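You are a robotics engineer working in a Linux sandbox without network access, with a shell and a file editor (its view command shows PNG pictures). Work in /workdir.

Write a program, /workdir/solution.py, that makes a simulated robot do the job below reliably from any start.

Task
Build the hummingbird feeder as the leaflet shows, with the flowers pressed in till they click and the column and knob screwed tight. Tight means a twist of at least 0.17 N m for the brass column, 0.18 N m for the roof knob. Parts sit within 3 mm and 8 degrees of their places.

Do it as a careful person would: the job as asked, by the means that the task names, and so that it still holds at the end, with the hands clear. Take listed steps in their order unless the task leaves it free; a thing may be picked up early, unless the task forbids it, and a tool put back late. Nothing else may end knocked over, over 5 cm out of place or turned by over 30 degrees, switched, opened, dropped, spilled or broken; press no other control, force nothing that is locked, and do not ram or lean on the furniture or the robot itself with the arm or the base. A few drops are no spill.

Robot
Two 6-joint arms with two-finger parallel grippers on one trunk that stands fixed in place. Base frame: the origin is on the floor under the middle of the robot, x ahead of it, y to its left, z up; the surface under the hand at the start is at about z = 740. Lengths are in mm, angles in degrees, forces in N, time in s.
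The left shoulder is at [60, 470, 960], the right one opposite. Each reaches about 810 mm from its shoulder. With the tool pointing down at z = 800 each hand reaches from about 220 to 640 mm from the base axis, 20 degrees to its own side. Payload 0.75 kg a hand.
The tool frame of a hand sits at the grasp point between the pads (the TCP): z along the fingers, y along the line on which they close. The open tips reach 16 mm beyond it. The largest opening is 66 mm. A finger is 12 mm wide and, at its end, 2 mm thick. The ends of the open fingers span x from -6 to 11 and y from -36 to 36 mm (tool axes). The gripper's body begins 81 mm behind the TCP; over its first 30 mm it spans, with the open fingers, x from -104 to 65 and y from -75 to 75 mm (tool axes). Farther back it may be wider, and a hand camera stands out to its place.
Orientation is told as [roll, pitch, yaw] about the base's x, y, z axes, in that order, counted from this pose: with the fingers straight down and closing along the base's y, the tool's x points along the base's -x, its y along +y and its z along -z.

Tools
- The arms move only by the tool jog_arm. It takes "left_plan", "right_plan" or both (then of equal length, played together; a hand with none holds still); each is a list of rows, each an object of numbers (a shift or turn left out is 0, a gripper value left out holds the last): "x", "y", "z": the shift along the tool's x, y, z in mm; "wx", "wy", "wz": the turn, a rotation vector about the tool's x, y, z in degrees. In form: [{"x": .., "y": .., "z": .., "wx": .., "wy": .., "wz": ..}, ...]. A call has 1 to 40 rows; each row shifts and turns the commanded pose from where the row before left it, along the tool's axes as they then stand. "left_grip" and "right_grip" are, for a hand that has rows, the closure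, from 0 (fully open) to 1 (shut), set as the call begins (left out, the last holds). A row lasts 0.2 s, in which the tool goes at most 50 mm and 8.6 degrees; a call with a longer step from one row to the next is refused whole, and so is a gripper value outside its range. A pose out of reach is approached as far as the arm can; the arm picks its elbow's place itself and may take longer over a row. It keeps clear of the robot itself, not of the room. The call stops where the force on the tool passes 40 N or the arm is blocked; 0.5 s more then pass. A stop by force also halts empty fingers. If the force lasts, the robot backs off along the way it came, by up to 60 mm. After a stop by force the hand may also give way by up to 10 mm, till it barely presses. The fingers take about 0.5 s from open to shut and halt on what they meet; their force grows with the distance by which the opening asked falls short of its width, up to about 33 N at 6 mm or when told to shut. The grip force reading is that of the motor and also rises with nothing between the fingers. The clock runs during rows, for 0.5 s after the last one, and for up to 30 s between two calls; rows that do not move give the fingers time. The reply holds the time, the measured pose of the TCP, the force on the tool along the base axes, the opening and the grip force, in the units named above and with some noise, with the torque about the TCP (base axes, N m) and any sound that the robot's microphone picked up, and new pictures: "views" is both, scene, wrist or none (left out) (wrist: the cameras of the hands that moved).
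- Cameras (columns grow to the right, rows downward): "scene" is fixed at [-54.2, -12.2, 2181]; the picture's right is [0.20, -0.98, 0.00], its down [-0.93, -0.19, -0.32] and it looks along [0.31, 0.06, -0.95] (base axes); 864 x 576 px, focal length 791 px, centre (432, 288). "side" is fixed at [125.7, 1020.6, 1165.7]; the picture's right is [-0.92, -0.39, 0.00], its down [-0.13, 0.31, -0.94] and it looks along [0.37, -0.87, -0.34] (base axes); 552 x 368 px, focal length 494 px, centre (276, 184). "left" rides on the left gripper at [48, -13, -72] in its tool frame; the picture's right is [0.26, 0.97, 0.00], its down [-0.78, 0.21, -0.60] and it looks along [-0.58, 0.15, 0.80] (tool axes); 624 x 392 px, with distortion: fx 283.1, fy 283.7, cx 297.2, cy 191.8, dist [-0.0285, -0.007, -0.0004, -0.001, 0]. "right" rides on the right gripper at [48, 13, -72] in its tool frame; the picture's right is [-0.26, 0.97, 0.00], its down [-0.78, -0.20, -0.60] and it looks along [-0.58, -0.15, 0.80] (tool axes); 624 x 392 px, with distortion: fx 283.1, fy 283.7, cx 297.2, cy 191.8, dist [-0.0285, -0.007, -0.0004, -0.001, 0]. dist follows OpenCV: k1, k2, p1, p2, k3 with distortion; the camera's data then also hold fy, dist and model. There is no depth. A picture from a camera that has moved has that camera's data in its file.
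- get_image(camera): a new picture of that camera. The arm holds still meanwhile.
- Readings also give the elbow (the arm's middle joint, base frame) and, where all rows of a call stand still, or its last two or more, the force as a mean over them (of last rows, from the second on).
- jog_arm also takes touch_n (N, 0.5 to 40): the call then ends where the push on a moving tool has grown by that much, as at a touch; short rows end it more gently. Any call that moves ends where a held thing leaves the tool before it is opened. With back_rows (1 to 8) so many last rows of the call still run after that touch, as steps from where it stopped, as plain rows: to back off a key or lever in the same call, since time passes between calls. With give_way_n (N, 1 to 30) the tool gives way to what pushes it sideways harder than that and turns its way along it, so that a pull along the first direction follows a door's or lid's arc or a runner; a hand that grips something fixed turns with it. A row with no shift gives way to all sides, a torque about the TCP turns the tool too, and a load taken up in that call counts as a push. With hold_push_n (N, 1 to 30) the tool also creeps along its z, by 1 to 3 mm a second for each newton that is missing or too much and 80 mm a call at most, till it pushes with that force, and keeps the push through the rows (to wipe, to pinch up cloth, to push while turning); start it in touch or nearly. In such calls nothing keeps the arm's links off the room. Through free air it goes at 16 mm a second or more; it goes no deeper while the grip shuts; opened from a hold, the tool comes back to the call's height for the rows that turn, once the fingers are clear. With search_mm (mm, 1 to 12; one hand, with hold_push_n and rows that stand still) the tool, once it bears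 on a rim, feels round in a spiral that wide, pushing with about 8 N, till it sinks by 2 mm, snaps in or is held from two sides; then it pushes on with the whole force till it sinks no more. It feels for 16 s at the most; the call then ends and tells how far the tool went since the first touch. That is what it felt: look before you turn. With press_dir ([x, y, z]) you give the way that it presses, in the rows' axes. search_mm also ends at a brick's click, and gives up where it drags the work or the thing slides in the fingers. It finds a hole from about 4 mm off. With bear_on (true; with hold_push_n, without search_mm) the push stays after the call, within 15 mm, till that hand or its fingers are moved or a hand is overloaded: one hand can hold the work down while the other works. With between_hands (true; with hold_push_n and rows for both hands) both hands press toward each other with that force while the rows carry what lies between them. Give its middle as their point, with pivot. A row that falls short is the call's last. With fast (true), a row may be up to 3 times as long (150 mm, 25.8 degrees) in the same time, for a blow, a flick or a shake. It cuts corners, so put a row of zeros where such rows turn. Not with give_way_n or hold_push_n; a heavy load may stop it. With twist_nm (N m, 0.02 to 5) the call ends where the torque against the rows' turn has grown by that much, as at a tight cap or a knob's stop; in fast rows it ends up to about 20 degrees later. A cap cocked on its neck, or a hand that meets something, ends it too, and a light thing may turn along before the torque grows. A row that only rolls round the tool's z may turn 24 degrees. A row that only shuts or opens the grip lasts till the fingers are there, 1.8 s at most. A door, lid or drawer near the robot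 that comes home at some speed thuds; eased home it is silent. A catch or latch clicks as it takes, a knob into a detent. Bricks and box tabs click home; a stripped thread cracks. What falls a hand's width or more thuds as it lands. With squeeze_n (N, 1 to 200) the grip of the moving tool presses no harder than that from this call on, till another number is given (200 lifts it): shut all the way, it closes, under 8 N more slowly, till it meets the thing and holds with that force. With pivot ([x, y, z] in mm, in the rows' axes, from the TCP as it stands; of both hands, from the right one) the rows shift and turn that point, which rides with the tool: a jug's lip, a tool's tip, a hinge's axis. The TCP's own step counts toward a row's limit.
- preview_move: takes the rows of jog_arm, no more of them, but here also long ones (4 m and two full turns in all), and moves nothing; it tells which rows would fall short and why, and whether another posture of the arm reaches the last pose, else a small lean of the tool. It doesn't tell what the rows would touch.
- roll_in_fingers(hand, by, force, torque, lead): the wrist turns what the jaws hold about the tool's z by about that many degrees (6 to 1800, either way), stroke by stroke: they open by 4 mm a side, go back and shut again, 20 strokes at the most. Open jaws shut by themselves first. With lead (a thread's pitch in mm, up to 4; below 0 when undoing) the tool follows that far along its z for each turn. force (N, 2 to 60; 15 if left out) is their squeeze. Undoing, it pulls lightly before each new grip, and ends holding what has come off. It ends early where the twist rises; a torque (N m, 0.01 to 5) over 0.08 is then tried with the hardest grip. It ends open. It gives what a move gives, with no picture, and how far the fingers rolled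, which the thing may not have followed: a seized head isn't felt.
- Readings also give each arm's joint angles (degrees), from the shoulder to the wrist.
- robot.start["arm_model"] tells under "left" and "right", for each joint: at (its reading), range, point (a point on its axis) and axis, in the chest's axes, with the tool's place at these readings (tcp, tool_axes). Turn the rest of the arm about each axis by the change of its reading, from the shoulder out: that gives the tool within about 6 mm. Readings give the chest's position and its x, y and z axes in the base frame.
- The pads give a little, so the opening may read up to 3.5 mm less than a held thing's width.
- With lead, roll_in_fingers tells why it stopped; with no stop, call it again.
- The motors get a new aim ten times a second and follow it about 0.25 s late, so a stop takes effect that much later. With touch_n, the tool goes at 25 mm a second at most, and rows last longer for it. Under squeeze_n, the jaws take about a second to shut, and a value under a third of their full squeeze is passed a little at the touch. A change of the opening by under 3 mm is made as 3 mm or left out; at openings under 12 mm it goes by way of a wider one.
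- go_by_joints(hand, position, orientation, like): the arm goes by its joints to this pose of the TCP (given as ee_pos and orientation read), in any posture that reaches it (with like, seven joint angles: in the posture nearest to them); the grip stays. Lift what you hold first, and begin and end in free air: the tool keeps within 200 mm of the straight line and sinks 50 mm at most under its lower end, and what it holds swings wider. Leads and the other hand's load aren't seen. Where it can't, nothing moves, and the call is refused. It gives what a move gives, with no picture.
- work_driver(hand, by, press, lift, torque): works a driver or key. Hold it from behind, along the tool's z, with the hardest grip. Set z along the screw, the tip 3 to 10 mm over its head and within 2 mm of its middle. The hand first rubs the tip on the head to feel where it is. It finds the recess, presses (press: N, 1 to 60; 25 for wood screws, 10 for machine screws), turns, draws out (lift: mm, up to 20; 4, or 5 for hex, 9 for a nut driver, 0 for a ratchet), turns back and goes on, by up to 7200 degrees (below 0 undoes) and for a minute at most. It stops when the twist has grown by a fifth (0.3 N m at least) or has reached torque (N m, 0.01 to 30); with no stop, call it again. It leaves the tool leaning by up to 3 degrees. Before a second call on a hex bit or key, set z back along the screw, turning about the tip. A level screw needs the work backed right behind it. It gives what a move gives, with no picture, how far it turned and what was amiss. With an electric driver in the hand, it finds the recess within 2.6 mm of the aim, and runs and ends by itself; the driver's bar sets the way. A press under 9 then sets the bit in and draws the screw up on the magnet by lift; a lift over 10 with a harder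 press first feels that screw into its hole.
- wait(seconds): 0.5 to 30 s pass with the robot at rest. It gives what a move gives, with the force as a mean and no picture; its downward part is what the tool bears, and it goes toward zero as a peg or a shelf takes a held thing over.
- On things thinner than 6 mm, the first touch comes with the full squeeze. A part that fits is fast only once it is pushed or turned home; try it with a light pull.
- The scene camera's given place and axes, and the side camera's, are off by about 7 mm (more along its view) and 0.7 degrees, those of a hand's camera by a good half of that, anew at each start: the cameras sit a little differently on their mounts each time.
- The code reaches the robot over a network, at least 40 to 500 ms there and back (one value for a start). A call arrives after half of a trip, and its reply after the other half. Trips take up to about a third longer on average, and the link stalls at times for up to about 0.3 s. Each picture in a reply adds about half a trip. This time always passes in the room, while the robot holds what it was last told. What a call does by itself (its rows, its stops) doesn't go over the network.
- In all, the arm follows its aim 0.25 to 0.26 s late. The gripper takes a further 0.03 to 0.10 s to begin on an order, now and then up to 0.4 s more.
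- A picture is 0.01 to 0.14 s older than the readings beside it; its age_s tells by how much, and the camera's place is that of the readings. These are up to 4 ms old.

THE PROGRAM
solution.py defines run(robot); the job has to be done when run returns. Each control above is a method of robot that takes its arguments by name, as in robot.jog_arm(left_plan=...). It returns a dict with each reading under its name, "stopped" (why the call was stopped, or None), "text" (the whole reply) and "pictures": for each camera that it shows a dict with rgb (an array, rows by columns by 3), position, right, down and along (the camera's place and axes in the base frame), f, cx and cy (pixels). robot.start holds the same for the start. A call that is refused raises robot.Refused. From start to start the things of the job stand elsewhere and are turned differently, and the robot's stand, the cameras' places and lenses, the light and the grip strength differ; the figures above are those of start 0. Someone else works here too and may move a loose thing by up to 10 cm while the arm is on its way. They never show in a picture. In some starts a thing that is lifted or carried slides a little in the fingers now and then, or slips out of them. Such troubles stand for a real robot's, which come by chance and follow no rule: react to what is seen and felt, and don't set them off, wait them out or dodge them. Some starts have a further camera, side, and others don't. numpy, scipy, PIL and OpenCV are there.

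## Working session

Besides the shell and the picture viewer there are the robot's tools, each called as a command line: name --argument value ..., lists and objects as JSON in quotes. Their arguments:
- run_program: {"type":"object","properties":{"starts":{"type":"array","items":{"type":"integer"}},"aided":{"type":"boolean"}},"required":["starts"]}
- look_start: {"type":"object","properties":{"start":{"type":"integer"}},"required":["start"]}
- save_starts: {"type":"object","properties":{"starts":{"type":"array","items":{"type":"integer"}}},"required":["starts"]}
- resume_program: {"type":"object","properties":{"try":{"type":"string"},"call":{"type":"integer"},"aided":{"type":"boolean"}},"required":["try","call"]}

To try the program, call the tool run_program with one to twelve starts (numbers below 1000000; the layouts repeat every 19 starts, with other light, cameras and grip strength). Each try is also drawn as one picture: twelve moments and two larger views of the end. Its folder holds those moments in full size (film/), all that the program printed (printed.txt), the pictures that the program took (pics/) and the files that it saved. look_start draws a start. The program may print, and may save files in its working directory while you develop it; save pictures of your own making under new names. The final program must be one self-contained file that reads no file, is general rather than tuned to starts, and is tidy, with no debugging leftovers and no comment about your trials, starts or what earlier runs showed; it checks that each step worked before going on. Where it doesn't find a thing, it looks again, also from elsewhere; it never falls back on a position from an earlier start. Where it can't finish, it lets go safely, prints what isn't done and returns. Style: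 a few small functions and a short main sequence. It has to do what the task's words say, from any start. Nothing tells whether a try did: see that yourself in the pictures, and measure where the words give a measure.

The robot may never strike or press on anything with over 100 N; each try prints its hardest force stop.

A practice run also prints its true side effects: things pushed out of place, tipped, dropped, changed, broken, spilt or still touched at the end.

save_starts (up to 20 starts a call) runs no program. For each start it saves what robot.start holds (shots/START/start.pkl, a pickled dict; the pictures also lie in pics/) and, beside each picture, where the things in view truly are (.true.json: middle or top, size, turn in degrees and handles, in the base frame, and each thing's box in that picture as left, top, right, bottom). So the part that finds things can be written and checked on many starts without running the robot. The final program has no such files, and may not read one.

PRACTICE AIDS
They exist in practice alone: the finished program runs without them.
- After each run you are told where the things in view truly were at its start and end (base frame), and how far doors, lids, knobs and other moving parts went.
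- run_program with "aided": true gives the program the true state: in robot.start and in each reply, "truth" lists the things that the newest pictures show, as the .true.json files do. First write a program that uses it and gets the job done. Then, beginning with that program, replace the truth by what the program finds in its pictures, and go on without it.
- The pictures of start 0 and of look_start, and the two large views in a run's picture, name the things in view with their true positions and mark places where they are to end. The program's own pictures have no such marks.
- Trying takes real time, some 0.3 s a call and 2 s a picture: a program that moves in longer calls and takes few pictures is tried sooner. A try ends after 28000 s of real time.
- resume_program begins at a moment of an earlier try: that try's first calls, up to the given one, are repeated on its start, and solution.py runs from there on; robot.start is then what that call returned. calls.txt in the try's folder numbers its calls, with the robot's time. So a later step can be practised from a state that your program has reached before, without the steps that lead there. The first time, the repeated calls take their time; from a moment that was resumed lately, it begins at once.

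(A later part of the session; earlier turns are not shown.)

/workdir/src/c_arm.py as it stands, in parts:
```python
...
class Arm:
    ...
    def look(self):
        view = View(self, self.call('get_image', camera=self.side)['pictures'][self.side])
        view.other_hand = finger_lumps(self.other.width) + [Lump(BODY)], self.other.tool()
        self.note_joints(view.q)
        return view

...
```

```bash
cd /workdir && awk '{print}' runs/057_start218/calls.txt | tr '\n' ';' | sed 's/ s / /g; s/jog_arm/J/g; s/get_image/I/g; s/preview_move/P/g' | cut -c1-14000; echo; ls runs/057_start218/pics | grep png | tr '\n' ' '; ls runs/057_start218/film
```

```text
1 1.9 J;2 6.6 J;3 7.0 I;4 10.9 J;5 11.3 I;6 17.6 J;7 17.9 I;8 26.6 J;9 27.0 I;10 35.1 J;11 35.5 I;12 40.2 J;13 40.6 I;14 47.5 J;15 47.8 I;16 54.4 J;17 54.7 I;18 59.0 J;19 59.4 I;20 62.3 J;21 66.8 J;22 67.2 I;23 70.6 J;24 71.0 I;25 77.3 J;26 77.7 I;27 86.4 J;28 86.7 I;29 94.6 J;30 95.0 I;31 99.7 J;32 100.0 I;33 106.9 J;34 107.3 I;35 113.8 J;36 114.2 I;37 118.5 J;38 118.9 I;39 151.5 J;40 157.2 J;41 157.6 I;42 159.4 J;43 161.1 J;44 162.2 J;45 163.5 J;46 164.6 J;47 165.8 J;48 166.9 J;49 168.0 J;50 169.1 J;51 170.2 J;52 171.2 J;53 172.3 J;54 173.6 J;55 175.2 J;56 181.3 J;57 181.7 I;58 183.1 J;59 184.2 J;60 185.2 J;61 186.3 J;62 187.4 J;63 188.5 J;64 190.2 J;65 191.4 J;66 192.9 J;67 195.4 J;68 197.1 J;69 198.4 J;70 202.4 J;71 206.8 J;72 207.1 I;73 208.4 J;74 209.9 J;75 211.1 J;76 212.3 J;77 213.4 J;78 214.9 J;79 216.2 J;80 217.2 J;81 218.3 J;82 219.4 J;83 220.7 J;84 221.8 J;85 222.8 J;86 223.9 J;87 225.0 J;88 226.1 J;89 227.1 J;90 229.1 J;91 231.0 J;92 232.9 J;93 234.8 J;94 236.7 J;95 238.5 J;96 240.4 J;97 242.3 J;98 244.2 J;99 246.1 J;100 247.9 J;101 249.8 J;102 251.3 J;103 253.2 J;104 254.4 J;105 256.1 J;106 257.9 J;107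 258.3 I;108 262.6 J;109 263.0 I;110 267.6 J;111 271.9 J;112 272.3 I;113 273.8 J;114 275.5 J;115 276.6 J;116 278.8 J;117 283.5 J;118 287.1 J;119 287.4 I;120 292.0 J;121 292.4 I;122 297.9 J;123 304.0 J;124 304.4 I;125 309.5 J;126 309.9 I;127 316.9 J;128 321.7 J;129 322.1 I;130 326.4 J;131 326.8 I;132 334.2 J;133 334.5 I;134 342.0 J;135 347.2 J;136 347.5 I;137 351.7 J;138 352.1 I;139 359.1 J;140 359.5 I;141 367.9 J;142 374.0 J;143 374.4 I;144 376.2 J;145 377.6 J;146 379.1 J;147 380.2 J;148 381.3 J;149 382.8 J;150 383.9 J;151 384.9 J;152 386.0 J;153 387.3 J;154 388.6 J;155 393.6 J;156 393.9 I;157 403.6 J;158 404.8 J;159 405.2 I;160 415.2 J;161 418.7 J;162 419.1 I;163 420.6 J;164 421.7 J;165 422.9 J;166 424.0 J;167 425.1 J;168 426.6 J;169 428.1 J;170 429.6 J;171 431.0 J;172 432.5 J;173 433.8 J;174 434.9 J;175 436.6 J;176 438.0 J;177 439.9 J;178 442.0 J;179 443.9 J;180 445.8 J;181 447.7 J;182 448.9 J;183 450.6 J;184 451.9 J;185 452.2 I;186 452.8 I;187 460.7 J;188 464.6 J;189 465.0 I;190 466.8 J;191 468.5 J;192 469.7 J;193 471.2 J;194 472.3 J;195 474.8 J;196 476.4 J;197 477.6 J;198 484.6 J;199 485.0 I;200 489.6 J;201 490.0 I;202 497.9 J;203 498.2 I;204 499.8 J;205 500.9 J;206 501.9 J;207 503.0 J;208 504.1 J;209 505.3 J;210 506.4 J;211 507.4 J;212 508.6 J;213 509.7 J;214 510.8 J;215 512.6 J;216 514.1 J;217 515.6 J;218 517.1 J;219 518.3 J;220 519.4 J;221 520.6 J;222 521.8 J;223 522.8 J;224 524.3 J;225 525.8 J;226 527.3 J;227 528.8 J;228 530.2 J;229 532.1 J;230 534.0 J;231 535.9 J;232 537.8 J;233 539.1 J;234 540.7 J;235 542.0 J;236 542.4 I;237 543.0 I;238 548.8 J;239 553.3 J;240 553.6 I;241 555.5 J;242 557.1 J;243 558.2 J;244 559.5 J;245 560.5 J;246 561.6 J;247 562.7 J;248 564.2 J;249 565.3 J;250 566.3 J;251 567.6 J;252 568.9 J;253 573.2 J;254 573.6 I;255 582.0 J;256 582.3 I;257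 590.0 J;258 590.4 I;259 592.5 J;260 593.6 J;261 594.8 J;262 595.8 J;263 596.9 J;264 598.0 J;265 599.1 J;266 600.1 J;267 601.2 J;268 602.3 J;269 603.8 J;270 605.2 J;271 606.7 J;272 608.2 J;273 609.5 J;274 610.6 J;275 611.6 J;276 612.7 J;277 613.8 J;278 615.5 J;279 617.0 J;280 618.4 J;281 620.1 J;282 622.0 J;283 623.9 J;284 625.2 J;285 626.7 J;286 628.0 J;287 628.4 I;288 629.0 I;289 633.9 J;290 639.8 J;291 640.2 I;292 642.0 J;293 644.0 J;294 645.2 J;295 646.8 J;296 648.0 J;297 649.3 J;298 654.9 J;299 655.2 I;300 663.6 J;301 664.0 I;302 671.6 J;303 671.9 I;304 674.0 J;305 675.1 J;306 676.2 J;307 677.2 J;308 678.3 J;309 679.4 J;310 680.9 J;311 682.4 J;312 683.8 J;313 684.9 J;314 686.0 J;315 687.1 J;316 688.1 J;317 689.3 J;318 691.0 J;319 692.5 J;320 694.0 J;321 695.6 J;322 697.3 J;323 698.4 J;324 700.1 J;325 701.4 J;326 701.7 I;327 702.3 I;328 707.9 J;329 716.6 J;330 717.0 I;331 718.8 J;332 720.3 J;333 721.4 J;334 722.6 J;335 723.8 J;336 725.3 J;337 726.6 J;338 727.9 J;339 736.7 J;340 737.0 I;341 742.1 J;342 742.5 I;343 752.5 J;344 756.6 J;345 756.9 I;346 759.2 J;347 760.3 J;348 761.4 J;349 762.6 J;350 763.7 J;351 765.5 J;352 767.0 J;353 768.0 J;354 769.1 J;355 770.8 J;356 772.3 J;357 773.8 J;358 775.2 J;359 776.3 J;360 777.6 J;361 779.4 J;362 780.7 J;363 781.0 I;364 781.6 I;365 788.1 J;366 793.4 J;367 793.8 I;368 795.1 J;369 796.8 J;370 798.3 J;371 799.7 J;372 800.8 J;373 803.3 J;374 804.4 J;375 805.9 J;376 812.3 J;377 812.7 I;378 821.1 J;379 821.5 I;380 830.2 J;381 830.6 I;382 833.0 J;383 834.0 J;384 835.1 J;385 837.2 J;386 838.3 J;387 839.4 J;388 840.5 J;389 842.0 J;390 843.4 J;391 844.9 J;392 846.4 J;393 847.9 J;394 849.4 J;395 850.8 J;396 852.3 J;397 853.8 J;398 855.2 J;399 856.7 J;400 858.2 J;401 859.7 J;402 861.2 J;403 862.6 J;404 864.1 J;405 865.6 J;406 867.1 J;407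 868.4 J;408 870.0 J;409 871.7 J;410 873.0 J;411 875.3 J;412 876.8 J;413 877.8 J;414 879.7 J;415 885.1 J;416 888.9 J;417 889.2 I;418 893.8 J;419 894.2 I;420 899.5 J;421 905.6 J;422 906.0 I;423 911.1 J;424 911.5 I;425 930.2 J;426 935.6 J;427 935.9 I;428 940.1 J;429 940.4 I;430 946.4 J;431 946.8 I;432 952.7 J;433 959.1 J;434 959.5 I;435 965.4 J;436 965.8 I;437 971.3 J;438 975.4 J;439 975.8 I;440 977.1 J;441 978.8 J;442 980.0 J;443 981.5 J;444 983.2 J;445 984.8 J;446 986.3 J;447 987.8 J;448 989.2 J;449 990.7 J;450 992.2 J;451 993.6 J;452 995.1 J;453 996.6 J;454 997.9 J;455 999.6 J;456 1000.8 J;457 1006.8 J;458 1007.2 I;459 1009.0 J;460 1010.5 J;461 1011.8 J;462 1013.1 J;463 1014.5 J;464 1015.6 J;465 1016.7 J;466 1017.8 J;467 1020.2 J;468 1021.8 J;469 1023.3 J;470 1028.7 J;471 1029.1 I;472 1036.7 J;473 1037.1 I;474 1045.2 J;475 1045.6 I;476 1048.0 J;477 1050.1 J;478 1051.2 J;479 1052.3 J;480 1053.3 J;481 1054.4 J;482 1056.2 J;483 1057.7 J;484 1059.2 J;485 1060.7 J;486 1062.1 J;487 1063.6 J;488 1065.1 J;489 1066.6 J;490 1068.0 J;491 1069.5 J;492 1071.1 J;493 1072.6 J;494 1074.1 J;495 1076.2 J;496 1077.7 J;497 1079.0 J;498 1083.6 J;499 1091.0 J;500 1091.3 I;501 1092.9 J;502 1094.5 J;503 1095.8 J;504 1096.9 J;505 1098.4 J;506 1101.4 J;507 1103.0 J;508 1104.2 J;509 1111.1 J;510 1111.5 I;511 1116.3 J;512 1116.6 I;513 1124.6 J;514 1125.0 I;515 1127.4 J;516 1128.5 J;517 1129.6 J;518 1131.7 J;519 1132.7 J;520 1133.8 J;521 1134.9 J;522 1136.6 J;523 1138.0 J;524 1139.5 J;525 1141.1 J;526 1142.6 J;527 1144.1 J;528 1145.5 J;529 1147.1 J;530 1148.6 J;531 1150.1 J;532 1151.3 J;533 1152.8 J;534 1154.1 J;535 1160.6 J;536 1166.6 J;537 1167.0 I;538 1168.3 J;539 1170.0 J;540 1171.1 J;541 1172.1 J;542 1173.2 J;543 1174.5 J;544 1175.6 J;545 1176.7 J;546 1178.1 J;547 1179.2 J;548 1180.3 J;549 1182.8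 J;550 1184.3 J;551 1185.6 J;552 1194.7 J;553 1201.8 J;554 1202.2 I;555 1207.0 J;556 1207.3 I;557 1215.0 J;558 1215.3 I;559 1218.0 J;560 1219.0 J;561 1221.3 J;562 1222.4 J;563 1223.5 J;564 1224.5 J;565 1225.9 J;566 1227.4 J;567 1228.9 J;568 1230.3 J;569 1231.8 J;570 1233.3 J;571 1234.8 J;572 1236.2 J;573 1237.7 J;574 1239.2 J;575 1240.7 J;576 1242.2 J;577 1243.4 J;578 1244.9 J;579 1246.2 J;580 1252.7 J;581 1261.7 J;582 1268.7 J;583 1269.1 I;584 1270.6 J;585 1272.3 J;586 1273.6 J;587 1274.8 J;588 1275.8 J;589 1276.9 J;590 1278.0 J;591 1279.5 J;592 1280.5 J;593 1281.6 J;594 1282.7 J;595 1285.5 J;596 1286.6 J;597 1287.8 J;598 1296.9 J;599 1298.8 J;600 1299.2 I;601 1303.9 J;602 1304.2 I;603 1312.2 J;604 1312.6 I;605 1314.8 J;606 1315.9 J;607 1317.0 J;608 1318.1 J;609 1320.0 J;610 1321.0 J;611 1322.1 J;612 1323.2 J;613 1324.3 J;614 1325.5 J;615 1327.0 J;616 1328.5 J;617 1330.0 J;618 1331.5 J;619 1332.5 J;620 1333.6 J;621 1335.1 J;622 1336.6 J;623 1337.7 J;624 1338.9 J;625 1340.6 J;626 1341.9 J;627 1342.2 I;628 1342.8 I;629 1350.5 J;630 1359.7 J;631 1360.7 J;632 1361.1 I;633 1362.5 J;634 1364.0 J;635 1365.1 J;636 1366.4 J;637 1367.4 J;638 1368.7 J;639 1369.8 J;640 1370.9 J;641 1371.9 J;642 1373.0 J;643 1374.1 J;644 1375.2 J;645 1377.8 J;646 1381.9 J;647 1383.2 J;648 1385.9 J;649 1386.2 I;650 1387.7 J;651 1389.5 J;652 1393.6 J;653 1394.7 J;654 1397.4 J;655 1397.7 I;656 1399.4 J;657 1400.4 J;658 1402.1 J;659 1406.2 J;660 1407.5 J;661 1409.9 J;662 1410.3 I;663 1412.2 J;664 1413.3 J;665 1414.4 J;666 1416.4 J;667 1420.5 J;668 1421.8 J;669 1424.1 J;670 1424.5 I;671 1426.3 J;672 1427.3 J;673 1428.6 J;674 1429.7 J;675 1431.6 J;676 1435.7 J;677 1436.9 J;678 1439.8 J;679 1440.2 I;680 1441.8 J;681 1442.9 J;682 1444.0 J;683 1445.8 J;684 1449.9 J;685 1451.2 J;686 1454.0 J;687 1454.3 I;688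 1455.8 J;689 1456.9 J;690 1458.8 J;691 1462.9 J;692 1464.2 J;693 1466.9 J;694 1467.2 I;695 1469.1 J;696 1470.2 J;697 1472.1 J;698 1476.1 J;699 1477.2 J;700 1479.7 J;701 1480.1 I;702 1481.9 J;703 1483.0 J;704 1484.1 J;705 1485.9 J;706 1489.6 J;707 1490.9 J;708 1493.3 J;709 1493.7 I;710 1495.6 J;711 1496.6 J;712 1497.7 J;713 1499.0 J;714 1500.1 J;715 1501.2 J;716 1502.2 J;717 1503.3 J;718 1504.4 J;719 1505.7 J;720 1506.8 J;721 1507.8 J;722 1508.9 J;723 1510.1 J;724 1511.2 J;725 1512.2 J;726 1513.3 J;727 1514.8 J;728 1516.0 J;729 1516.4 I;730 1523.8 J;731 1524.2 I;732 1533.7 J;733 1538.4 J;734 1538.8 I;735 1540.1 J;736 1541.9 J;737 1543.2 J;738 1544.7 J;739 1545.8 J;740 1546.9 J;741 1548.5 J;742 1549.8 J;743 1558.7 J;744 1559.0 I;745 1563.3 J;746 1563.6 I;747 1570.9 J;748 1571.3 I;749 1573.8 J;750 1574.8 J;751 1576.0 J;752 1577.1 J;753 1578.2 J;754 1580.4 J;755 1582.1 J;756 1583.6 J;757 1585.1 J;758 1586.8 J;759 1588.0 J;760 1589.7 J;761 1591.0 J;762 1591.4 I;763 1591.9 I;764 1598.0 J;765 1603.3 J;766 1603.7 I;767 1605.0 J;768 1606.5 J;769 1607.5 J;770 1608.8 J;771 1610.1 J;772 1611.5 J;773 1612.6 J;774 1613.7 J;775 1616.4 J;776 1618.0 J;777 1619.2 J;778 1623.3 J;779 1623.7 I;780 1631.9 J;781 1632.3 I;782 1641.8 J;783 1643.7 J;784 1644.1 I;785 1646.7 J;786 1647.8 J;787 1648.9 J;788 1651.0 J;789 1652.1 J;790 1653.1 J;791 1654.6 J;792 1655.7 J;793 1657.0 J;794 1658.6 J;795 1659.9 J;796 1660.3 I;797 1660.8 I;798 1666.6 J;799 1671.7 J;800 1672.0 I;801 1674.0 J;802 1675.5 J;803 1676.6 J;804 1677.8 J;805 1679.3 J;806 1680.4 J;807 1681.6 J;808 1682.7 J;809 1685.3 J;810 1689.4 J;811 1690.7 J;812 1693.2 J;813 1693.6 I;814 1695.4 J;815 1696.5 J;816 1698.5 J;817 1702.6 J;818 1703.7 J;819 1706.2 J;820 1706.6 I;821 1708.4 J;822 1709.5 J;823 1711.4 J;824 1715.6 J;825 1716.9 J;826 1719.4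 J;827 1719.8 I;828 1721.5 J;829 1722.6 J;830 1724.7 J;831 1728.7 J;832 1730.0 J;833 1732.5 J;834 1732.9 I;835 1734.5 J;836 1735.6 J;837 1736.7 J;838 1738.8 J;839 1742.8 J;840 1744.1 J;841 1746.6 J;842 1747.0 I;843 1748.6 J;844 1749.7 J;845 1751.7 J;846 1755.8 J;847 1757.0 J;848 1759.5 J;849 1759.9 I;850 1761.3 J;851 1762.4 J;852 1764.1 J;853 1768.2 J;854 1769.4 J;855 1772.3 J;856 1772.7 I;857 1774.4 J;858 1775.5 J;859 1777.3 J;860 1781.4 J;861 1782.5 J;862 1785.0 J;863 1785.3 I;864 1787.0 J;865 1788.1 J;866 1789.2 J;867 1790.2 J;868 1792.1 J;869 1796.3 J;870 1797.6 J;871 1800.0 J;872 1800.4 I;873 1802.1 J;874 1803.2 J;875 1805.0 J;876 1809.1 J;877 1810.4 J;878 1812.9 J;879 1813.2 I;880 1814.9 J;881 1816.0 J;882 1817.9 J;883 1821.9 J;884 1823.2 J;885 1825.7 J;886 1826.1 I;887 1827.7 J;888 1828.8 J;889 1829.9 J;890 1830.9 J;891 1833.0 J;892 1837.0 J;893 1838.3 J;894 1840.6 J;895 1841.0 I;896 1842.5 J;897 1843.5 J;898 1844.8 J;899 1845.9 J;900 1847.0 J;901 1848.0 J;902 1849.1 J;903 1850.2 J;904 1851.3 J;905 1852.4 J;906 1853.4 J;907 1854.5 J;908 1856.0 J;909 1857.5 J;910 1858.8 J;911 1859.1 I;912 1864.5 J;913 1864.8 I;914 1866.8 J;915 1867.8 J;916 1873.9 J;917 1879.1 J;

000_left.png 000_right.png 000_scene.png 000_side.png 004_left.png 006_left.png 009_left.png 012_left.png 015_left.png 018_left.png 021_left.png 024_left.png 026_left.png 031_right.png 033_right.png 036_right.png 039_right.png 042_right.png 045_right.png 048_right.png 051_right.png 053_right.png 057_left.png 076_left.png 093_right.png 132_right.png 134_left.png 138_right.png 146_left.png 148_left.png 152_right.png 154_right.png 158_left.png 160_left.png 162_left.png 166_right.png 168_right.png 170_right.png 174_left.png 188_left.png 191_right.png 195_right.png 219_left.png 220_right.png 224_right.png 234_right.png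 237_left.png 239_left.png 273_right.png 274_left.png 278_left.png 293_left.png 295_right.png 297_right.png 327_left.png 328_right.png 332_left.png 340_left.png 342_right.png 344_right.png 368_left.png 369_right.png 373_right.png 383_right.png 385_left.png 389_left.png 407_right.png 408_left.png 411_left.png 422_left.png 424_right.png 426_right.png 464_left.png 466_left.png 469_right.png 471_right.png 475_left.png 477_left.png 479_left.png 482_right.png 484_right.png 487_left.png 507_left.png 520_left.png 522_right.png 525_right.png 550_right.png 561_right.png 563_left.png 565_left.png 589_right.png 606_right.png 608_left.png 610_left.png 636_right.png 654_right.png 656_left.png 658_left.png 681_right.png 682_left.png 687_left.png 704_left.png 710_left.png 717_left.png 725_left.png 735_left.png 743_left.png 750_left.png 757_left.png 765_left.png 786_left.png 788_right.png 791_right.png 801_right.png 803_left.png 805_left.png 820_right.png 821_left.png 824_left.png 837_left.png 839_right.png 842_right.png 854_left.png 855_right.png 859_left.png 872_left.png 879_left.png 886_left.png 893_left.png 901_left.png 908_left.png 916_left.png 923_left.png 932_left.png 939_left.png 946_left.png 955_left.png 972_left.png 974_right.png 00_0s.png
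01_47s.png
02_107s.png
03_191s.png
04_304s.png
05_438s.png
06_674s.png
07_936s.png
08_1161s.png
09_1360s.png
10_1672s.png
11_1879s.png
```

```bash
cd /workdir && python - <<'E'
import cv2,numpy as np
names='422_left 424_right 426_right 464_left 466_left 469_right 475_left 487_left 507_left'.split()
ims=[]
for n in names:
    im=cv2.imread(f'runs/057_start218/pics/{n}.png');cv2.putText(im,n,(5,15),0,.5,(255,0,255));ims.append(im)
cv2.imwrite('v/m.png',np.vstack([np.hstack(ims[i:i+3]) for i in range(0,9,3)]))
E
grep -n "^def \|^class " solution.py | wc -l; grep -n "def press_flower\|def fit_flower\|def seat_flower\|def .*flower" solution.py
```

```text
112
720:    def with_flowers(self, ports):
```

View /workdir/v/m.png

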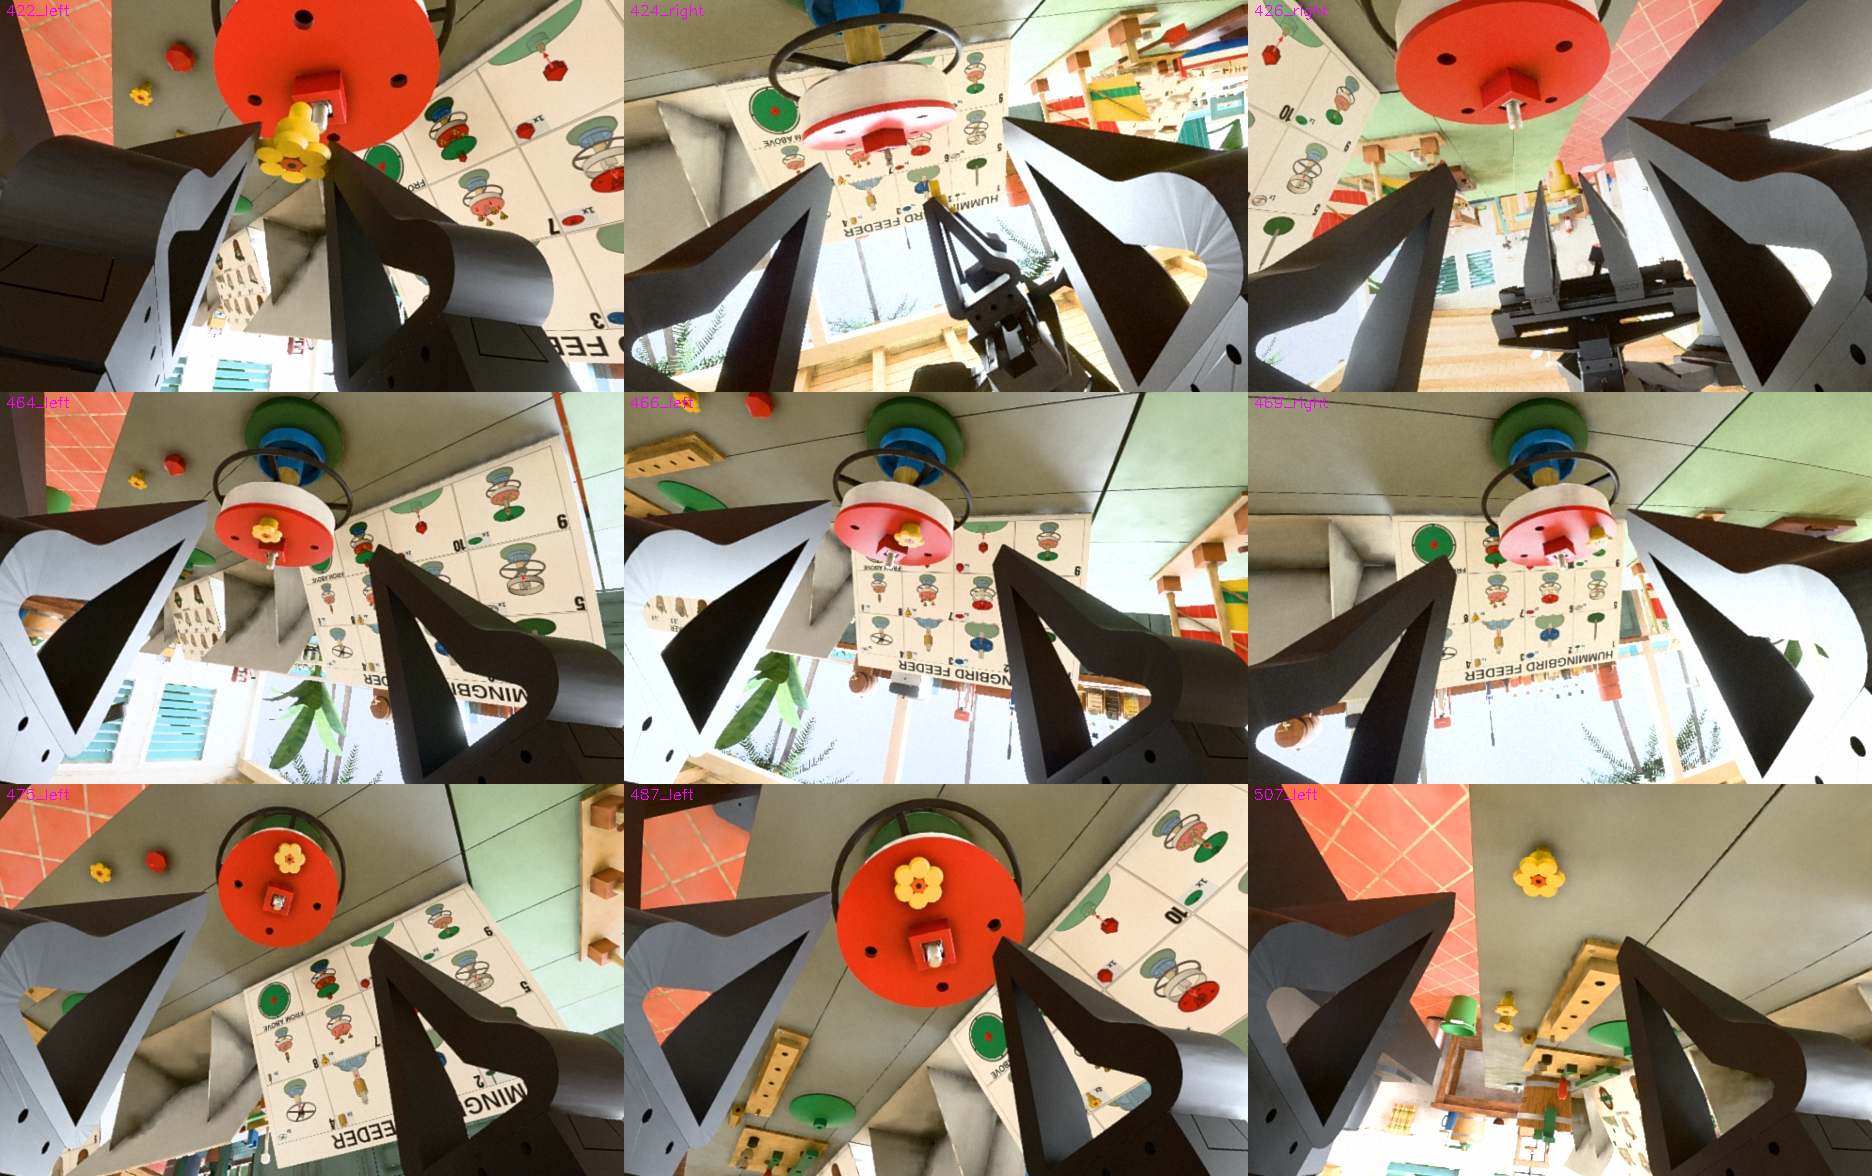

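```bash
cd /workdir && sed -n 1380,1897p solution.py
```

```text
            raise Trouble(f'the {top.kind.name} does not sit at its place')

    def add(self, part, level, views):
        """Counts a part as built in, if it is seen to be at its level."""
        self.built.append(part)
        part.level = level
        try:
            self.check_top(views)
        except Trouble:
            self.built.pop()
            raise
        self.loose.remove(part)

    def engaged(self, T):
        """Whether the busy part, at this pose, is on its post or in its hole."""
        return any(norm((self.foot.pose @ place - T)[:3, 3]) < 4.5 for place in self.slot[:-1]) and lean(T) < 15

    def views_round(self, point, distance, angles):
        """Views of a point from each arm that is near enough, at these tilts and swings."""
        views = []
        for arm in self.arms:
            if not arm.load and (arm.other.load or norm((point - arm.shoulder)[:2]) < 760):
                self.park(arm.other)
                views += [view for tilt, side in angles for view in self.look_at(arm, point, distance, [tilt, tilt + 10], side)]
        if not views:
            raise Trouble('no hand gets a view')
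        return views

    def find_feeder(self):
        """Looks for the feeder round where it was."""
        views, solids = self.views_round(self.foot.middle(), 230, [(35, -25), (35, 25)]), self.line_up()
        near = [pose([x, y, 0]) for x, y in itertools.product(range(-120, 121, 24), repeat=2)]
        near = sorted(((score, shift @ T) for T in near for score, shift in [scan(solids, T, views, shifts(15))]), key=first)[-3:]
        axis = self.foot.pose
        score, shift = max((fit(solids, T @ axis @ spin('z', yaw) @ inv(axis), T @ axis, views, [5, 5, .1, .1, .1, 8], sigmas=(5, 4, 3, 2, 1.5, 1, 1))
                            for score, T in near for yaw in range(-30, 31, 15)), key=first)
        if score > .35 and np.abs(twist(inv(axis) @ shift @ axis)).max() > 6:
            self.line_up(shift)
        self.track(views)

    def doubt(self, part):
        """The score that a find has to reach: more where something stood all along that may look like it."""
        free = min(cKDTree(self.clutter[:, :2]).query(part.middle()[:2])[0], self.wall + 20 - part.middle()[0])
        return np.interp(free, (4, 12), (.6, .4 if part.kind.small else .52))

    def spot(self, part, views):
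        """The pose of a part in these views, if they show it: where it was, in its slot, on the table, or astray on the cover."""
        for view in views:
            view.screen = self.line_up()
        score, T = max((either_way(part.kind, T, views) for T in [part.pose] + [self.foot.pose @ T for T in self.slot]), key=first)
        if score > (.45 if self.engaged(T) else .55):
            return T
        others = [other for other in self.loose if other is not part and part.kind.small]
        found = search([part.kind], views, others + self.built, least=self.doubt)
        cover = next((other for other in self.built if other.kind.name == 'cover'), None)
        if cover and part.kind.small and not found:
            flowers = [Part(FLOWER, cover.pose @ seat) for seat in self.flowers.values()]
            found = [stray for stray in search([part.kind], views, others + flowers, cover.level + 5, lambda stray: .48)
                     if norm((stray.middle() - cover.middle())[:2]) < cover.kind.radius]
        return lift(max(0, TABLE - 1 - found[0].points()[:, 2].min())) @ found[0].pose if found else None

    def find(self, part):
        """Looks for a part round where it was last, round the feeder, and all over the table."""
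        places = [part.middle()] * int(norm((part.middle() - self.foot.middle())[:2]) > 60) + [self.built[-1].middle()]
        close = (self.views_round(place, 200, [(0, 0), (30, -45), (30, 45)]) for place in places)
        for views in itertools.chain(close, map(self.survey, (0, 20))):
            T = self.spot(part, views)
            if T is not None:
                part.pose = T
                return
        part.searches += 1
        raise Trouble(f'the {part.kind.name} is nowhere to be seen')


# ---------------------------------------------------------------- handling parts

def nearest(poses, T):
    """The pose that is turned most like T."""
    return min(poses, key=lambda other: norm((other - T)[:3, :3]))


def look_closely(job, arm, part):
    view, kind = arm.look(), part.kind
    if part in job.built:
        return job.track([view])
    score, T = refit(kind, part.pose, pose(part.middle()), view, (0, 1), [4, 4, .7, .5, .5, 5])
    if not convincing(score, .54 if kind is FLOWER else .45, kind, T, [view]):
        raise Trouble(f'the {kind.name} is not where it was')
    part.pose = T


def reach_for(job, arm, part, T):
    """Looks at a part from close by, and brings the open fingers round it, at about the pose T; gives that pose as corrected."""
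    job.busy, facet = part, max(facets(part.kind, part.pose), key=lambda F: F[:3, 1] @ T[:3, 1])
    back = next((back for back in (65, 50, 40) if strain(arm, T @ lift(-back)) < np.inf), 30)
    job.park(arm.other)
    job.failed.append(T)
    job.travel(arm, T @ lift(-back), opening=OPEN)
    look_closely(job, arm, part)
    T = nearest(facets(part.kind, part.pose), facet) @ inv(facet) @ T
    roomy = part.kind.small and not part.handle and Room(job, arm, but=part).gap(apply(T, fingers(part.width + 20))) > 8
    arm.move(T @ lift(-12 - back / 2), opening=part.width + (20 if roomy else 9))
    for back, across, height in ((25, 1.5, 4), (14, 1.5, 4), (0, .8, 1.5)):
        arm.move(T @ lift(-back), step=6)
        if norm(arm.settle(T @ lift(-back), across, height)) > 6:
            raise Trouble(f'something keeps the fingers from the {part.kind.name}')
    return T


def take_hold(job, arm, part, T):
    """Grips a part; gives its pose in the tool's frame, as it was meant to be."""
    T = reach_for(job, arm, part, T)
    if part.kind.small:
        arm.grip(0, squeeze=5)
    arm.grip(0)
    hold = inv(T) @ part.pose
    arm.load, arm.hold = part, untwist(twist(inv(arm.tool()) @ T) * [1, 0, 1, 0, 1, 0]) @ hold
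    check_width(arm)
    job.failed.pop()
    return hold


def check_width(arm):
    if not -5.5 < arm.width - arm.load.width < 3.5:
        raise Trouble(f'the {arm.load.kind.name} is not in the fingers')


def check_hold(arm, least=.28):
    """Looks at how the load sits in the fingers; gives that view."""
    check_width(arm)
    view, pad = arm.look(), arm.tool() @ PAD
    score, T = refit(arm.load.kind, arm.tool() @ arm.hold, pad, view, (0, 2), [2, .6, 2, .5, 3, .5], tips=range(-32, 33, 8))
    if score < least:
        raise Trouble(f'the {arm.load.kind.name} has shifted in the fingers')
    arm.hold = inv(arm.tool()) @ T
    return view


def withdraw(arm):
    T = arm.tool() @ lift(-min(45, arm.reach_left(arm.tool()) * 1.8))
    arm.move(T, step=15)
    arm.settle(T, 12, 14, tries=2)
    arm.grip(OPEN)


def release(arm):
    """Opens the fingers a little, and draws them back."""
    if arm.load:
        arm.load.pose, arm.load = arm.tool() @ arm.hold, None
    arm.grip(arm.width + 11)
    withdraw(arm)


def peck(arm, T, depth):
    """Sets the load down lightly at T; gives the height at which it came to rest. If it didn't sink this deep, it is raised again."""
    arm.settle(lift(4) @ T, .6, tries=4)
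    hover = arm.aim
    arm.move(lift(-2) @ T, step=2)
    heights = [arm.miss(T)[2]]
    while heights[-1] > -depth and arm.force()[2] < 14 and (len(heights) < (4 if arm.force()[2] > 3 else 7) or heights[-2] - heights[-1] > .7):
        arm.press(2.5)
        heights.append(arm.miss(T)[2])
    check_width(arm)
    if heights[-1] > -depth:
        arm.steer(hover + arm.yielding(4 * UP))
    return heights[-1]


def feel_in(arm, seat, entry, pitch):
    """Pecks in a spiral at the height of an entry over the tool's last pose; tells whether the load went in."""
    T, depth, rise = lift(entry) @ seat, min(6.5, entry - 2), 0
    arm.move(lift(6) @ T, step=4)
    for k in range(10):
        height = peck(arm, pose(pitch * k ** .5 * spin('z', 137.5 * k)[:3, 0] + rise * UP) @ T, depth)
        rise += max(0, height)
        if height <= -depth or rise > 8:
            break
    return height <= -depth


def set_down(job, arm, goal):
    """Puts the load on the table."""
    part = arm.load
    job.travel(arm, lift(35) @ goal @ inv(arm.hold))
    check_hold(arm, least=0)
    T = goal @ inv(arm.hold)
    arm.settle(lift(8) @ T, 1.2, 3)
    for height in (2, -1, -4):
        arm.move(lift(height) @ T, step=2)
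        if arm.miss(T)[2] > height + 2:
            break
    release(arm)
    part.pose = lift(goal[2, 3] - part.pose[2, 3]) @ part.pose


def put_aside(job, arm):
    """Puts the load down on a free place, or back where it was."""
    kind, room = arm.load.kind, Room(job, arm)
    places = [T for tilt in {0, kind.lying} for T in free_places(job, arm.load, tilt, 20 if tilt else 360)]
    goals = [arm.load.pose] + [goal for T in places for goal in turned(T, 12)]
    set_down(job, arm, min(goals, key=lambda goal: room.hardship(goal @ inv(arm.hold), arm.width + 10, 35)))


def pick_up(job, part, goals, above):
    """Lifts a part; gives the arm, where to bring it, and whether that is one of the goals."""
    arm, T, end, final = plan(job, part, goals, above)
    goal = end @ take_hold(job, arm, part, T)
    arm.move(lift(45) @ arm.tool())
    check_width(arm)
    return arm, goal, final


def pull_free(job, part):
    """Slides the lying column by its stud away from anything that leaves no room for a finger."""
    room, failures = Room(job, job.arms[0], but=part), sum(norm(T[:3, 3] - part.middle()) < 35 for T in job.failed)
    if room.gap(apply(part.pose, [part.grip * UP])) > 25 + 4 * failures:
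        return
    shifts = [shift for shift in ring(30, 0, 12) if shift[0] > min(0, job.edge + 15 - part.middle()[0])]
    shift = max(shifts, key=lambda shift: sum(room.gap(part.points() + share * shift) for share in (.3, .6, 1))
                + 2 * min(0, leeway(job, COLUMN, (part.middle() + shift)[:2], job.foot.pose[None, :2, 3])[0]))
    with part.held_at(73, 7):
        arm, T, _, _ = plan(job, part, facets(COLUMN, part.pose), 10)
        take_hold(job, arm, part, T)
        T = pose(shift) @ arm.tool()
        arm.move(T, step=3)
        arm.settle(T, 3, 3, tries=3)
        release(arm)


def fetch(job, part, goals, above):
    """Takes a part so that it can be brought to one of the goals; gives the arm and that goal."""
    if part.kind is COLUMN and lean(part.pose) > 45:
        pull_free(job, part)
    for _ in range(5):
        upturned = part.upturned
        arm, goal, final = pick_up(job, part, sum(rests(job, part, [100]), []) if upturned else goals, 35 if upturned else above)
        if final and not upturned:
            return arm, goal
        set_down(job, arm, goal)
        if upturned:
            job.find(part)
    raise Trouble(f'the {part.kind.name} does not come to hand')


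def insert(job, part, base, seats, entries):
    """Brings a part over one of some seats on a part of the feeder, and gets it in at each height where they meet.

    Gives the arm and the seat.
    """
    if job.engaged(part.pose):
        arm, T, _, _ = plan(job, part, [part.pose], 10)
        take_hold(job, arm, part, T)
        return arm, nearest(seats, inv(base.pose) @ part.pose)
    arm, goal = fetch(job, part, [lift(8) @ base.pose @ seat for seat in seats], entries[-1] + 28)
    seat = nearest(seats, inv(base.pose) @ goal)
    job.slot = [inv(job.foot.pose) @ base.pose @ lift(height) @ seat for height in [*range(0, entries[-1] - 4, 5), entries[-1]]]
    job.travel(arm, lift(entries[-1] + 36) @ base.pose @ seat @ inv(arm.hold))
    for yaw, pitch in ((0, .55), (4, .7), (-4, .9)):
        views = [check_hold(arm)] + job.watch(arm.other, (base.pose @ seat)[:3, 3] + (entries[-1] + 10) * UP)
        job.track(views)
        seat = nearest(seats, inv(base.pose) @ arm.tool() @ arm.hold) @ spin('z', yaw * (part.kind.sides == 4))
        T = base.pose @ seat @ inv(arm.hold)
        arm.settle(lift(entries[-1] + 28) @ T, 1.2, 4)
        if all(feel_in(arm, T, entry, pitch) for entry in entries):
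            return arm, seat
        arm.move(lift(entries[-1] + 36) @ T, step=5)
    raise Trouble(f'the {part.kind.name} does not go in')


def drag(arm, goal, bear=0):
    """Slides what the hand grips over the table, bearing so many newtons of it to keep it from tipping."""
    for _ in range(40):
        miss = -arm.miss(goal @ inv(arm.hold))
        if norm(miss[:2]) < 4 and abs(miss[5]) < 3:
            break
        check_width(arm)
        share, rise = min(.8, 16 / norm(miss[:2]), 12 / abs(miss[5])), np.clip(1.2 * (arm.force()[2] + bear), -8, 8) * (bear > 0)
        arm.push([*miss[:2] * share, rise + min(0, miss[2] + 2) / 2 * (rise <= 0)], miss[5] * share * UP, step=4)
    arm.slack = np.zeros(6)
    arm.push(arm.tool()[:3, 3] - arm.tool(arm.aim)[:3, 3] + 5 * UP, step=5)


def slide_by_post(job):
    """Slides the foot, which is too heavy to carry, to its site, with a corner of the post ahead."""
    arm, T, end, _ = plan(job, job.foot, facets(FOOT, pose([*job.site, TABLE], 45 * UP)), 10, lambda tilts: abs(tilts - 30))
    goal = end @ take_hold(job, arm, job.foot, T)
    start = arm.tool()
    for _ in range(12):
        if arm.force()[2] < -8 or arm.miss(start)[2] > 2:
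            break
        arm.push(4 * UP)
    drag(arm, goal, bear=9.5)
    return arm


def wire_grasp(job, perch, shift):
    """The arm and the tool's pose for moving the feeder by its perch ring, as nearly in line with the shift as can be."""
    options = []
    for room in (Room(job, arm, but=perch) for arm in job.arms):
        for angle, tilt, roll in itertools.product((angle for angle in range(0, 360, 15) if angle % 90), (36, 42, 50), (-90, 90)):
            F = perch.pose @ spin('z', angle)
            T = F @ pose([-75.4, 0, 3]) @ spin('y', -tilt) @ DOWN @ spin('z', roll) @ inv(PAD)
            askew = wrap(bearing(F[:, 0]) - bearing(shift), 180) ** 2 / 10 + 20 * (F[:3, 0] @ shift > 0)
            options.append((room.hardship(T, 15, 0) + strain(room.arm, T @ lift(-50)) + strain(room.arm, pose(shift) @ T) + askew, room.arm, T))
    cost, arm, T = min(options, key=first)
    if cost > 400:
        raise Trouble('no way to grasp the perch ring')
    return arm, T


def slide_by_ring(job):
    """Slides the feeder some way toward its site, once the parts cover the post."""
    perch, shift = job.built[3], np.r_[job.site - job.foot.pose[:2, 3], 0]
    shift /= 1 + norm(shift) // 60
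    arm, T = wire_grasp(job, perch, shift)
    with perch.held_at(3, 6):
        take_hold(job, arm, perch, T)
        drag(arm, pose(shift) @ perch.pose)
    return arm


def slide(job):
    """Slides the feeder toward its site, and sees where it has got to."""
    arm = slide_by_ring(job) if job.covered() else slide_by_post(job)
    job.line_up(arm.tool() @ arm.hold @ inv(arm.load.pose))
    arm.load = None
    release(arm)
    job.track([arm.look()] + job.look_at(arm.other, apply(job.foot.pose, 130 * UP), 120, [40]), reach=30)


# ---------------------------------------------------------------- the steps of the leaflet

PITCH = 1.25
TIGHT = .36  # N m as read, of which the wrist's friction takes a part


def look_round(job):
    for offset in (0, 20, -15):
        views = job.survey(offset)
        if calibrate(job.arms, views) and job.take_stock(views):
            return
    raise Trouble('not all parts were found')


def place_foot(job):
    """Clears a site at which a hand can screw from straight above, and slides the foot there with all that is on it."""
    job.site = building_site(job)
    for part in job.beside():
        if not job.covered() and leeway(job, part.kind, part.middle()[:2], job.site[None]) < 0:
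            goals = sum(rests(job, part, [part.kind.lying * (lean(part.pose) > 25)]), [])
            set_down(job, *fetch(job, part, goals, 35))
    for _ in range(5):
        if job.on_site():
            return
        slide(job)
    raise Trouble('the foot is not at its site')


def put_on(job, kind, level, entries=(STUD, POST)):
    """Lowers a part with a hole to its level, past the heights at which it meets a stud or the post."""
    part = job.next_part(kind)
    arm, seat = insert(job, part, job.foot, turned(lift(level), 4 * (kind.sides == 4)), [round(entry - level) for entry in entries])
    T = job.foot.pose @ seat @ inv(arm.hold)
    T, height = pose([*arm.miss(T)[:2], 0]) @ T, arm.miss(T)[2]
    body = apply(inv(arm.hold), BODY)
    low = max(1, STUD + 6 - level - body[norm(body[:, :2], axis=1) < 20, 2].min(initial=999))
    for height in np.linspace(height, low, 2 + int(abs(height - low) / 25))[1:]:
        arm.move(lift(height) @ T, step=5)
    release(arm)
    job.add(part, level, [arm.look(), arm.other.look()])


def press_in(job, port):
    """Presses a flower into a port of the cover until it clicks, or for the third time as hard as the arm can."""
    part, cover, clicks = job.next_part(FLOWER), job.built[-1], min(job.clicks(), len(job.flowers))
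    arm, seat = insert(job, part, cover, turned(pose([*port, -7]), 0), [12])
    lead, slack = arm.aim - arm.q, arm.slack
    try:
        for _ in range(14):
            if job.clicks() <= clicks:
                check_width(arm)
                arm.press(3.5)
        arm.ease(lead, slack)
        release(arm)
    finally:
        arm.load, part.pose, part.presses = None, cover.pose @ seat, part.presses + 1
        if job.clicks() > clicks or part.presses > 2:
            job.loose.remove(part)
            job.flowers[port] = seat
            cover.kind = COVER.with_flowers(job.flowers)
    if part in job.loose:
        raise Trouble('the flower does not click')


def press_again(job):
    """Presses the flowers once more, one by one, while one is heard to have popped out."""
    cover = job.built[-1]
    for port in PORTS:
        if job.clicks() < len(PORTS):
            part = Part(FLOWER, cover.pose @ job.flowers.pop(port))
            part.presses, cover.kind, job.slot = 2, COVER.with_flowers(job.flowers), [inv(job.foot.pose) @ part.pose] * 2
            job.loose.append(part)
            attempt(job, press_in, port)


def wound_back(arm, part):
    """The tool's pose on a part's axis from which the wrist has half a turn ahead of it."""
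    grasps = [F @ part.grasp(0) @ pose([PAD[0, 3], 0, 0]) for F in facets(part.kind, part.pose)]
    return min(grasps, key=lambda T: abs(arm.solve(T, USUAL)[5] + 90))


def tighten(arm):
    """Turns on in small steps with the hardest grip; gives the twist if it is tight, else 0. The whole feeder may turn before TIGHT is read."""
    arm.grip(0)
    twists = [0, 0, 0]
    while len(twists) < 36 and np.mean(twists[-3:]) < TIGHT:
        arm.roll(3)
        twists.append(arm.twist())
    reached = np.mean(twists[-3:] if len(twists) < 36 else twists[-6:])
    return reached if reached > .75 * TIGHT else 0


def screw_down(job, level):
    """Screws the topmost part down to its level, half a turn at a time, and tightens it."""
    part, snug = job.built[-1], False
    arm = min(job.arms, key=lambda arm: norm(part.pose[:2, 3] - arm.shoulder[:2]))
    reach_for(job, arm, part, wound_back(arm, part))
    for _ in range(24):
        start, tight = arm.q[5], snug and tighten(arm)
        if not snug:
            arm.grip(0, squeeze=12)
            arm.roll(180, twist_nm=.12)
        snug = bool(arm.reply['stopped']) or arm.twist() > .15
        part.level = max(level, part.level - PITCH * (arm.q[5] - start) / 360)
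        arm.grip(part.width + 11)
        if tight:
            print(f'The {part.kind.name} is tightened to {tight:.2f} N m, as the wrist reads it.')
            withdraw(arm)
            part.level = level
            return job.check_top([arm.look()] + job.look_at(arm.other, part.middle(), 120, [45, 55]))
        arm.roll(-90 - arm.q[5])
        job.track_turned([arm.look()])
        arm.settle(wound_back(arm, part), 1, 2, tries=4)
    raise Trouble(f'the {part.kind.name} does not get tight')


STEPS = [('foot', place_foot), ('ant moat', put_on, MOAT, 18), ('spacer', put_on, SPACER, 52), ('perch ring', put_on, PERCH, 86),
         ('basin', put_on, BASIN, 106), ('cover', put_on, COVER, 134), *[('flower', press_in, port) for port in PORTS],
         ('checking the flowers', press_again), ('column', put_on, COLUMN, 160, [STUD]), ('screwing the column', screw_down, 154),
         ('roof', put_on, ROOF, 192, [221]), ('knob', put_on, KNOB, 233, [238]), ('screwing the knob', screw_down, 226)]


# ---------------------------------------------------------------- the main sequence

def back_off(job):
    """Takes both hands out of the way, letting go of what is in the feeder."""
    for arm in job.arms:
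        if arm.load and (arm.load in job.built or arm.width < arm.load.width - 6 or job.engaged(arm.tool() @ arm.hold)):
            arm.load = None
        if not arm.load and arm.tool()[2, 3] < TABLE + 270:
            (release if arm.squeezing() else withdraw)(arm)
        arm.move(lift(np.clip(TABLE + 290 - arm.tool()[2, 3], 0, 60)) @ arm.tool(), step=10, opening=None if arm.load else OPEN)


def empty_hands(job):
    for arm in job.arms:
        if arm.load:
            job.park(arm.other)
            put_aside(job, arm)


def attempt(job, step, *details):
    """Does a step; after trouble, looks where things are now and tries again."""
    loose = len(job.loose)
    for tries in range(10):
        try:
            if tries:
                back_off(job)
                job.find_feeder()
                empty_hands(job)
                if job.busy in job.loose:
                    job.find(job.busy)
            if step is not place_foot and tries < 5 and job.badly_placed():
                place_foot(job)
            return step(job, *details)
        except MISHAPS as trouble:
            print('Trouble:', trouble)
            if len(job.loose) < loose:
                return attempt(job, back_off)
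            if job.busy in job.loose and job.busy.searches > 2:
                raise
    raise Trouble('this step keeps going wrong')


def clear_hands(job):
    for _ in range(4):
        try:
            back_off(job)
            empty_hands(job)
            for arm in job.arms:
                job.park(arm)
            return
        except MISHAPS as trouble:
            print('Trouble:', trouble)


def run(robot):
    job, steps = Job(robot), list(STEPS)
    try:
        look_round(job)
        while steps:
            job.slot = []
            attempt(job, *steps[0][1:])
            steps.pop(0)
        print('The feeder is built.' if job.clicks() >= len(PORTS) else 'Not done: a flower was not heard to click.')
    except MISHAPS as trouble:
        print(f'Giving up, as {trouble}. Not done:', ', '.join(step[0] for step in steps))
    clear_hands(job)
```

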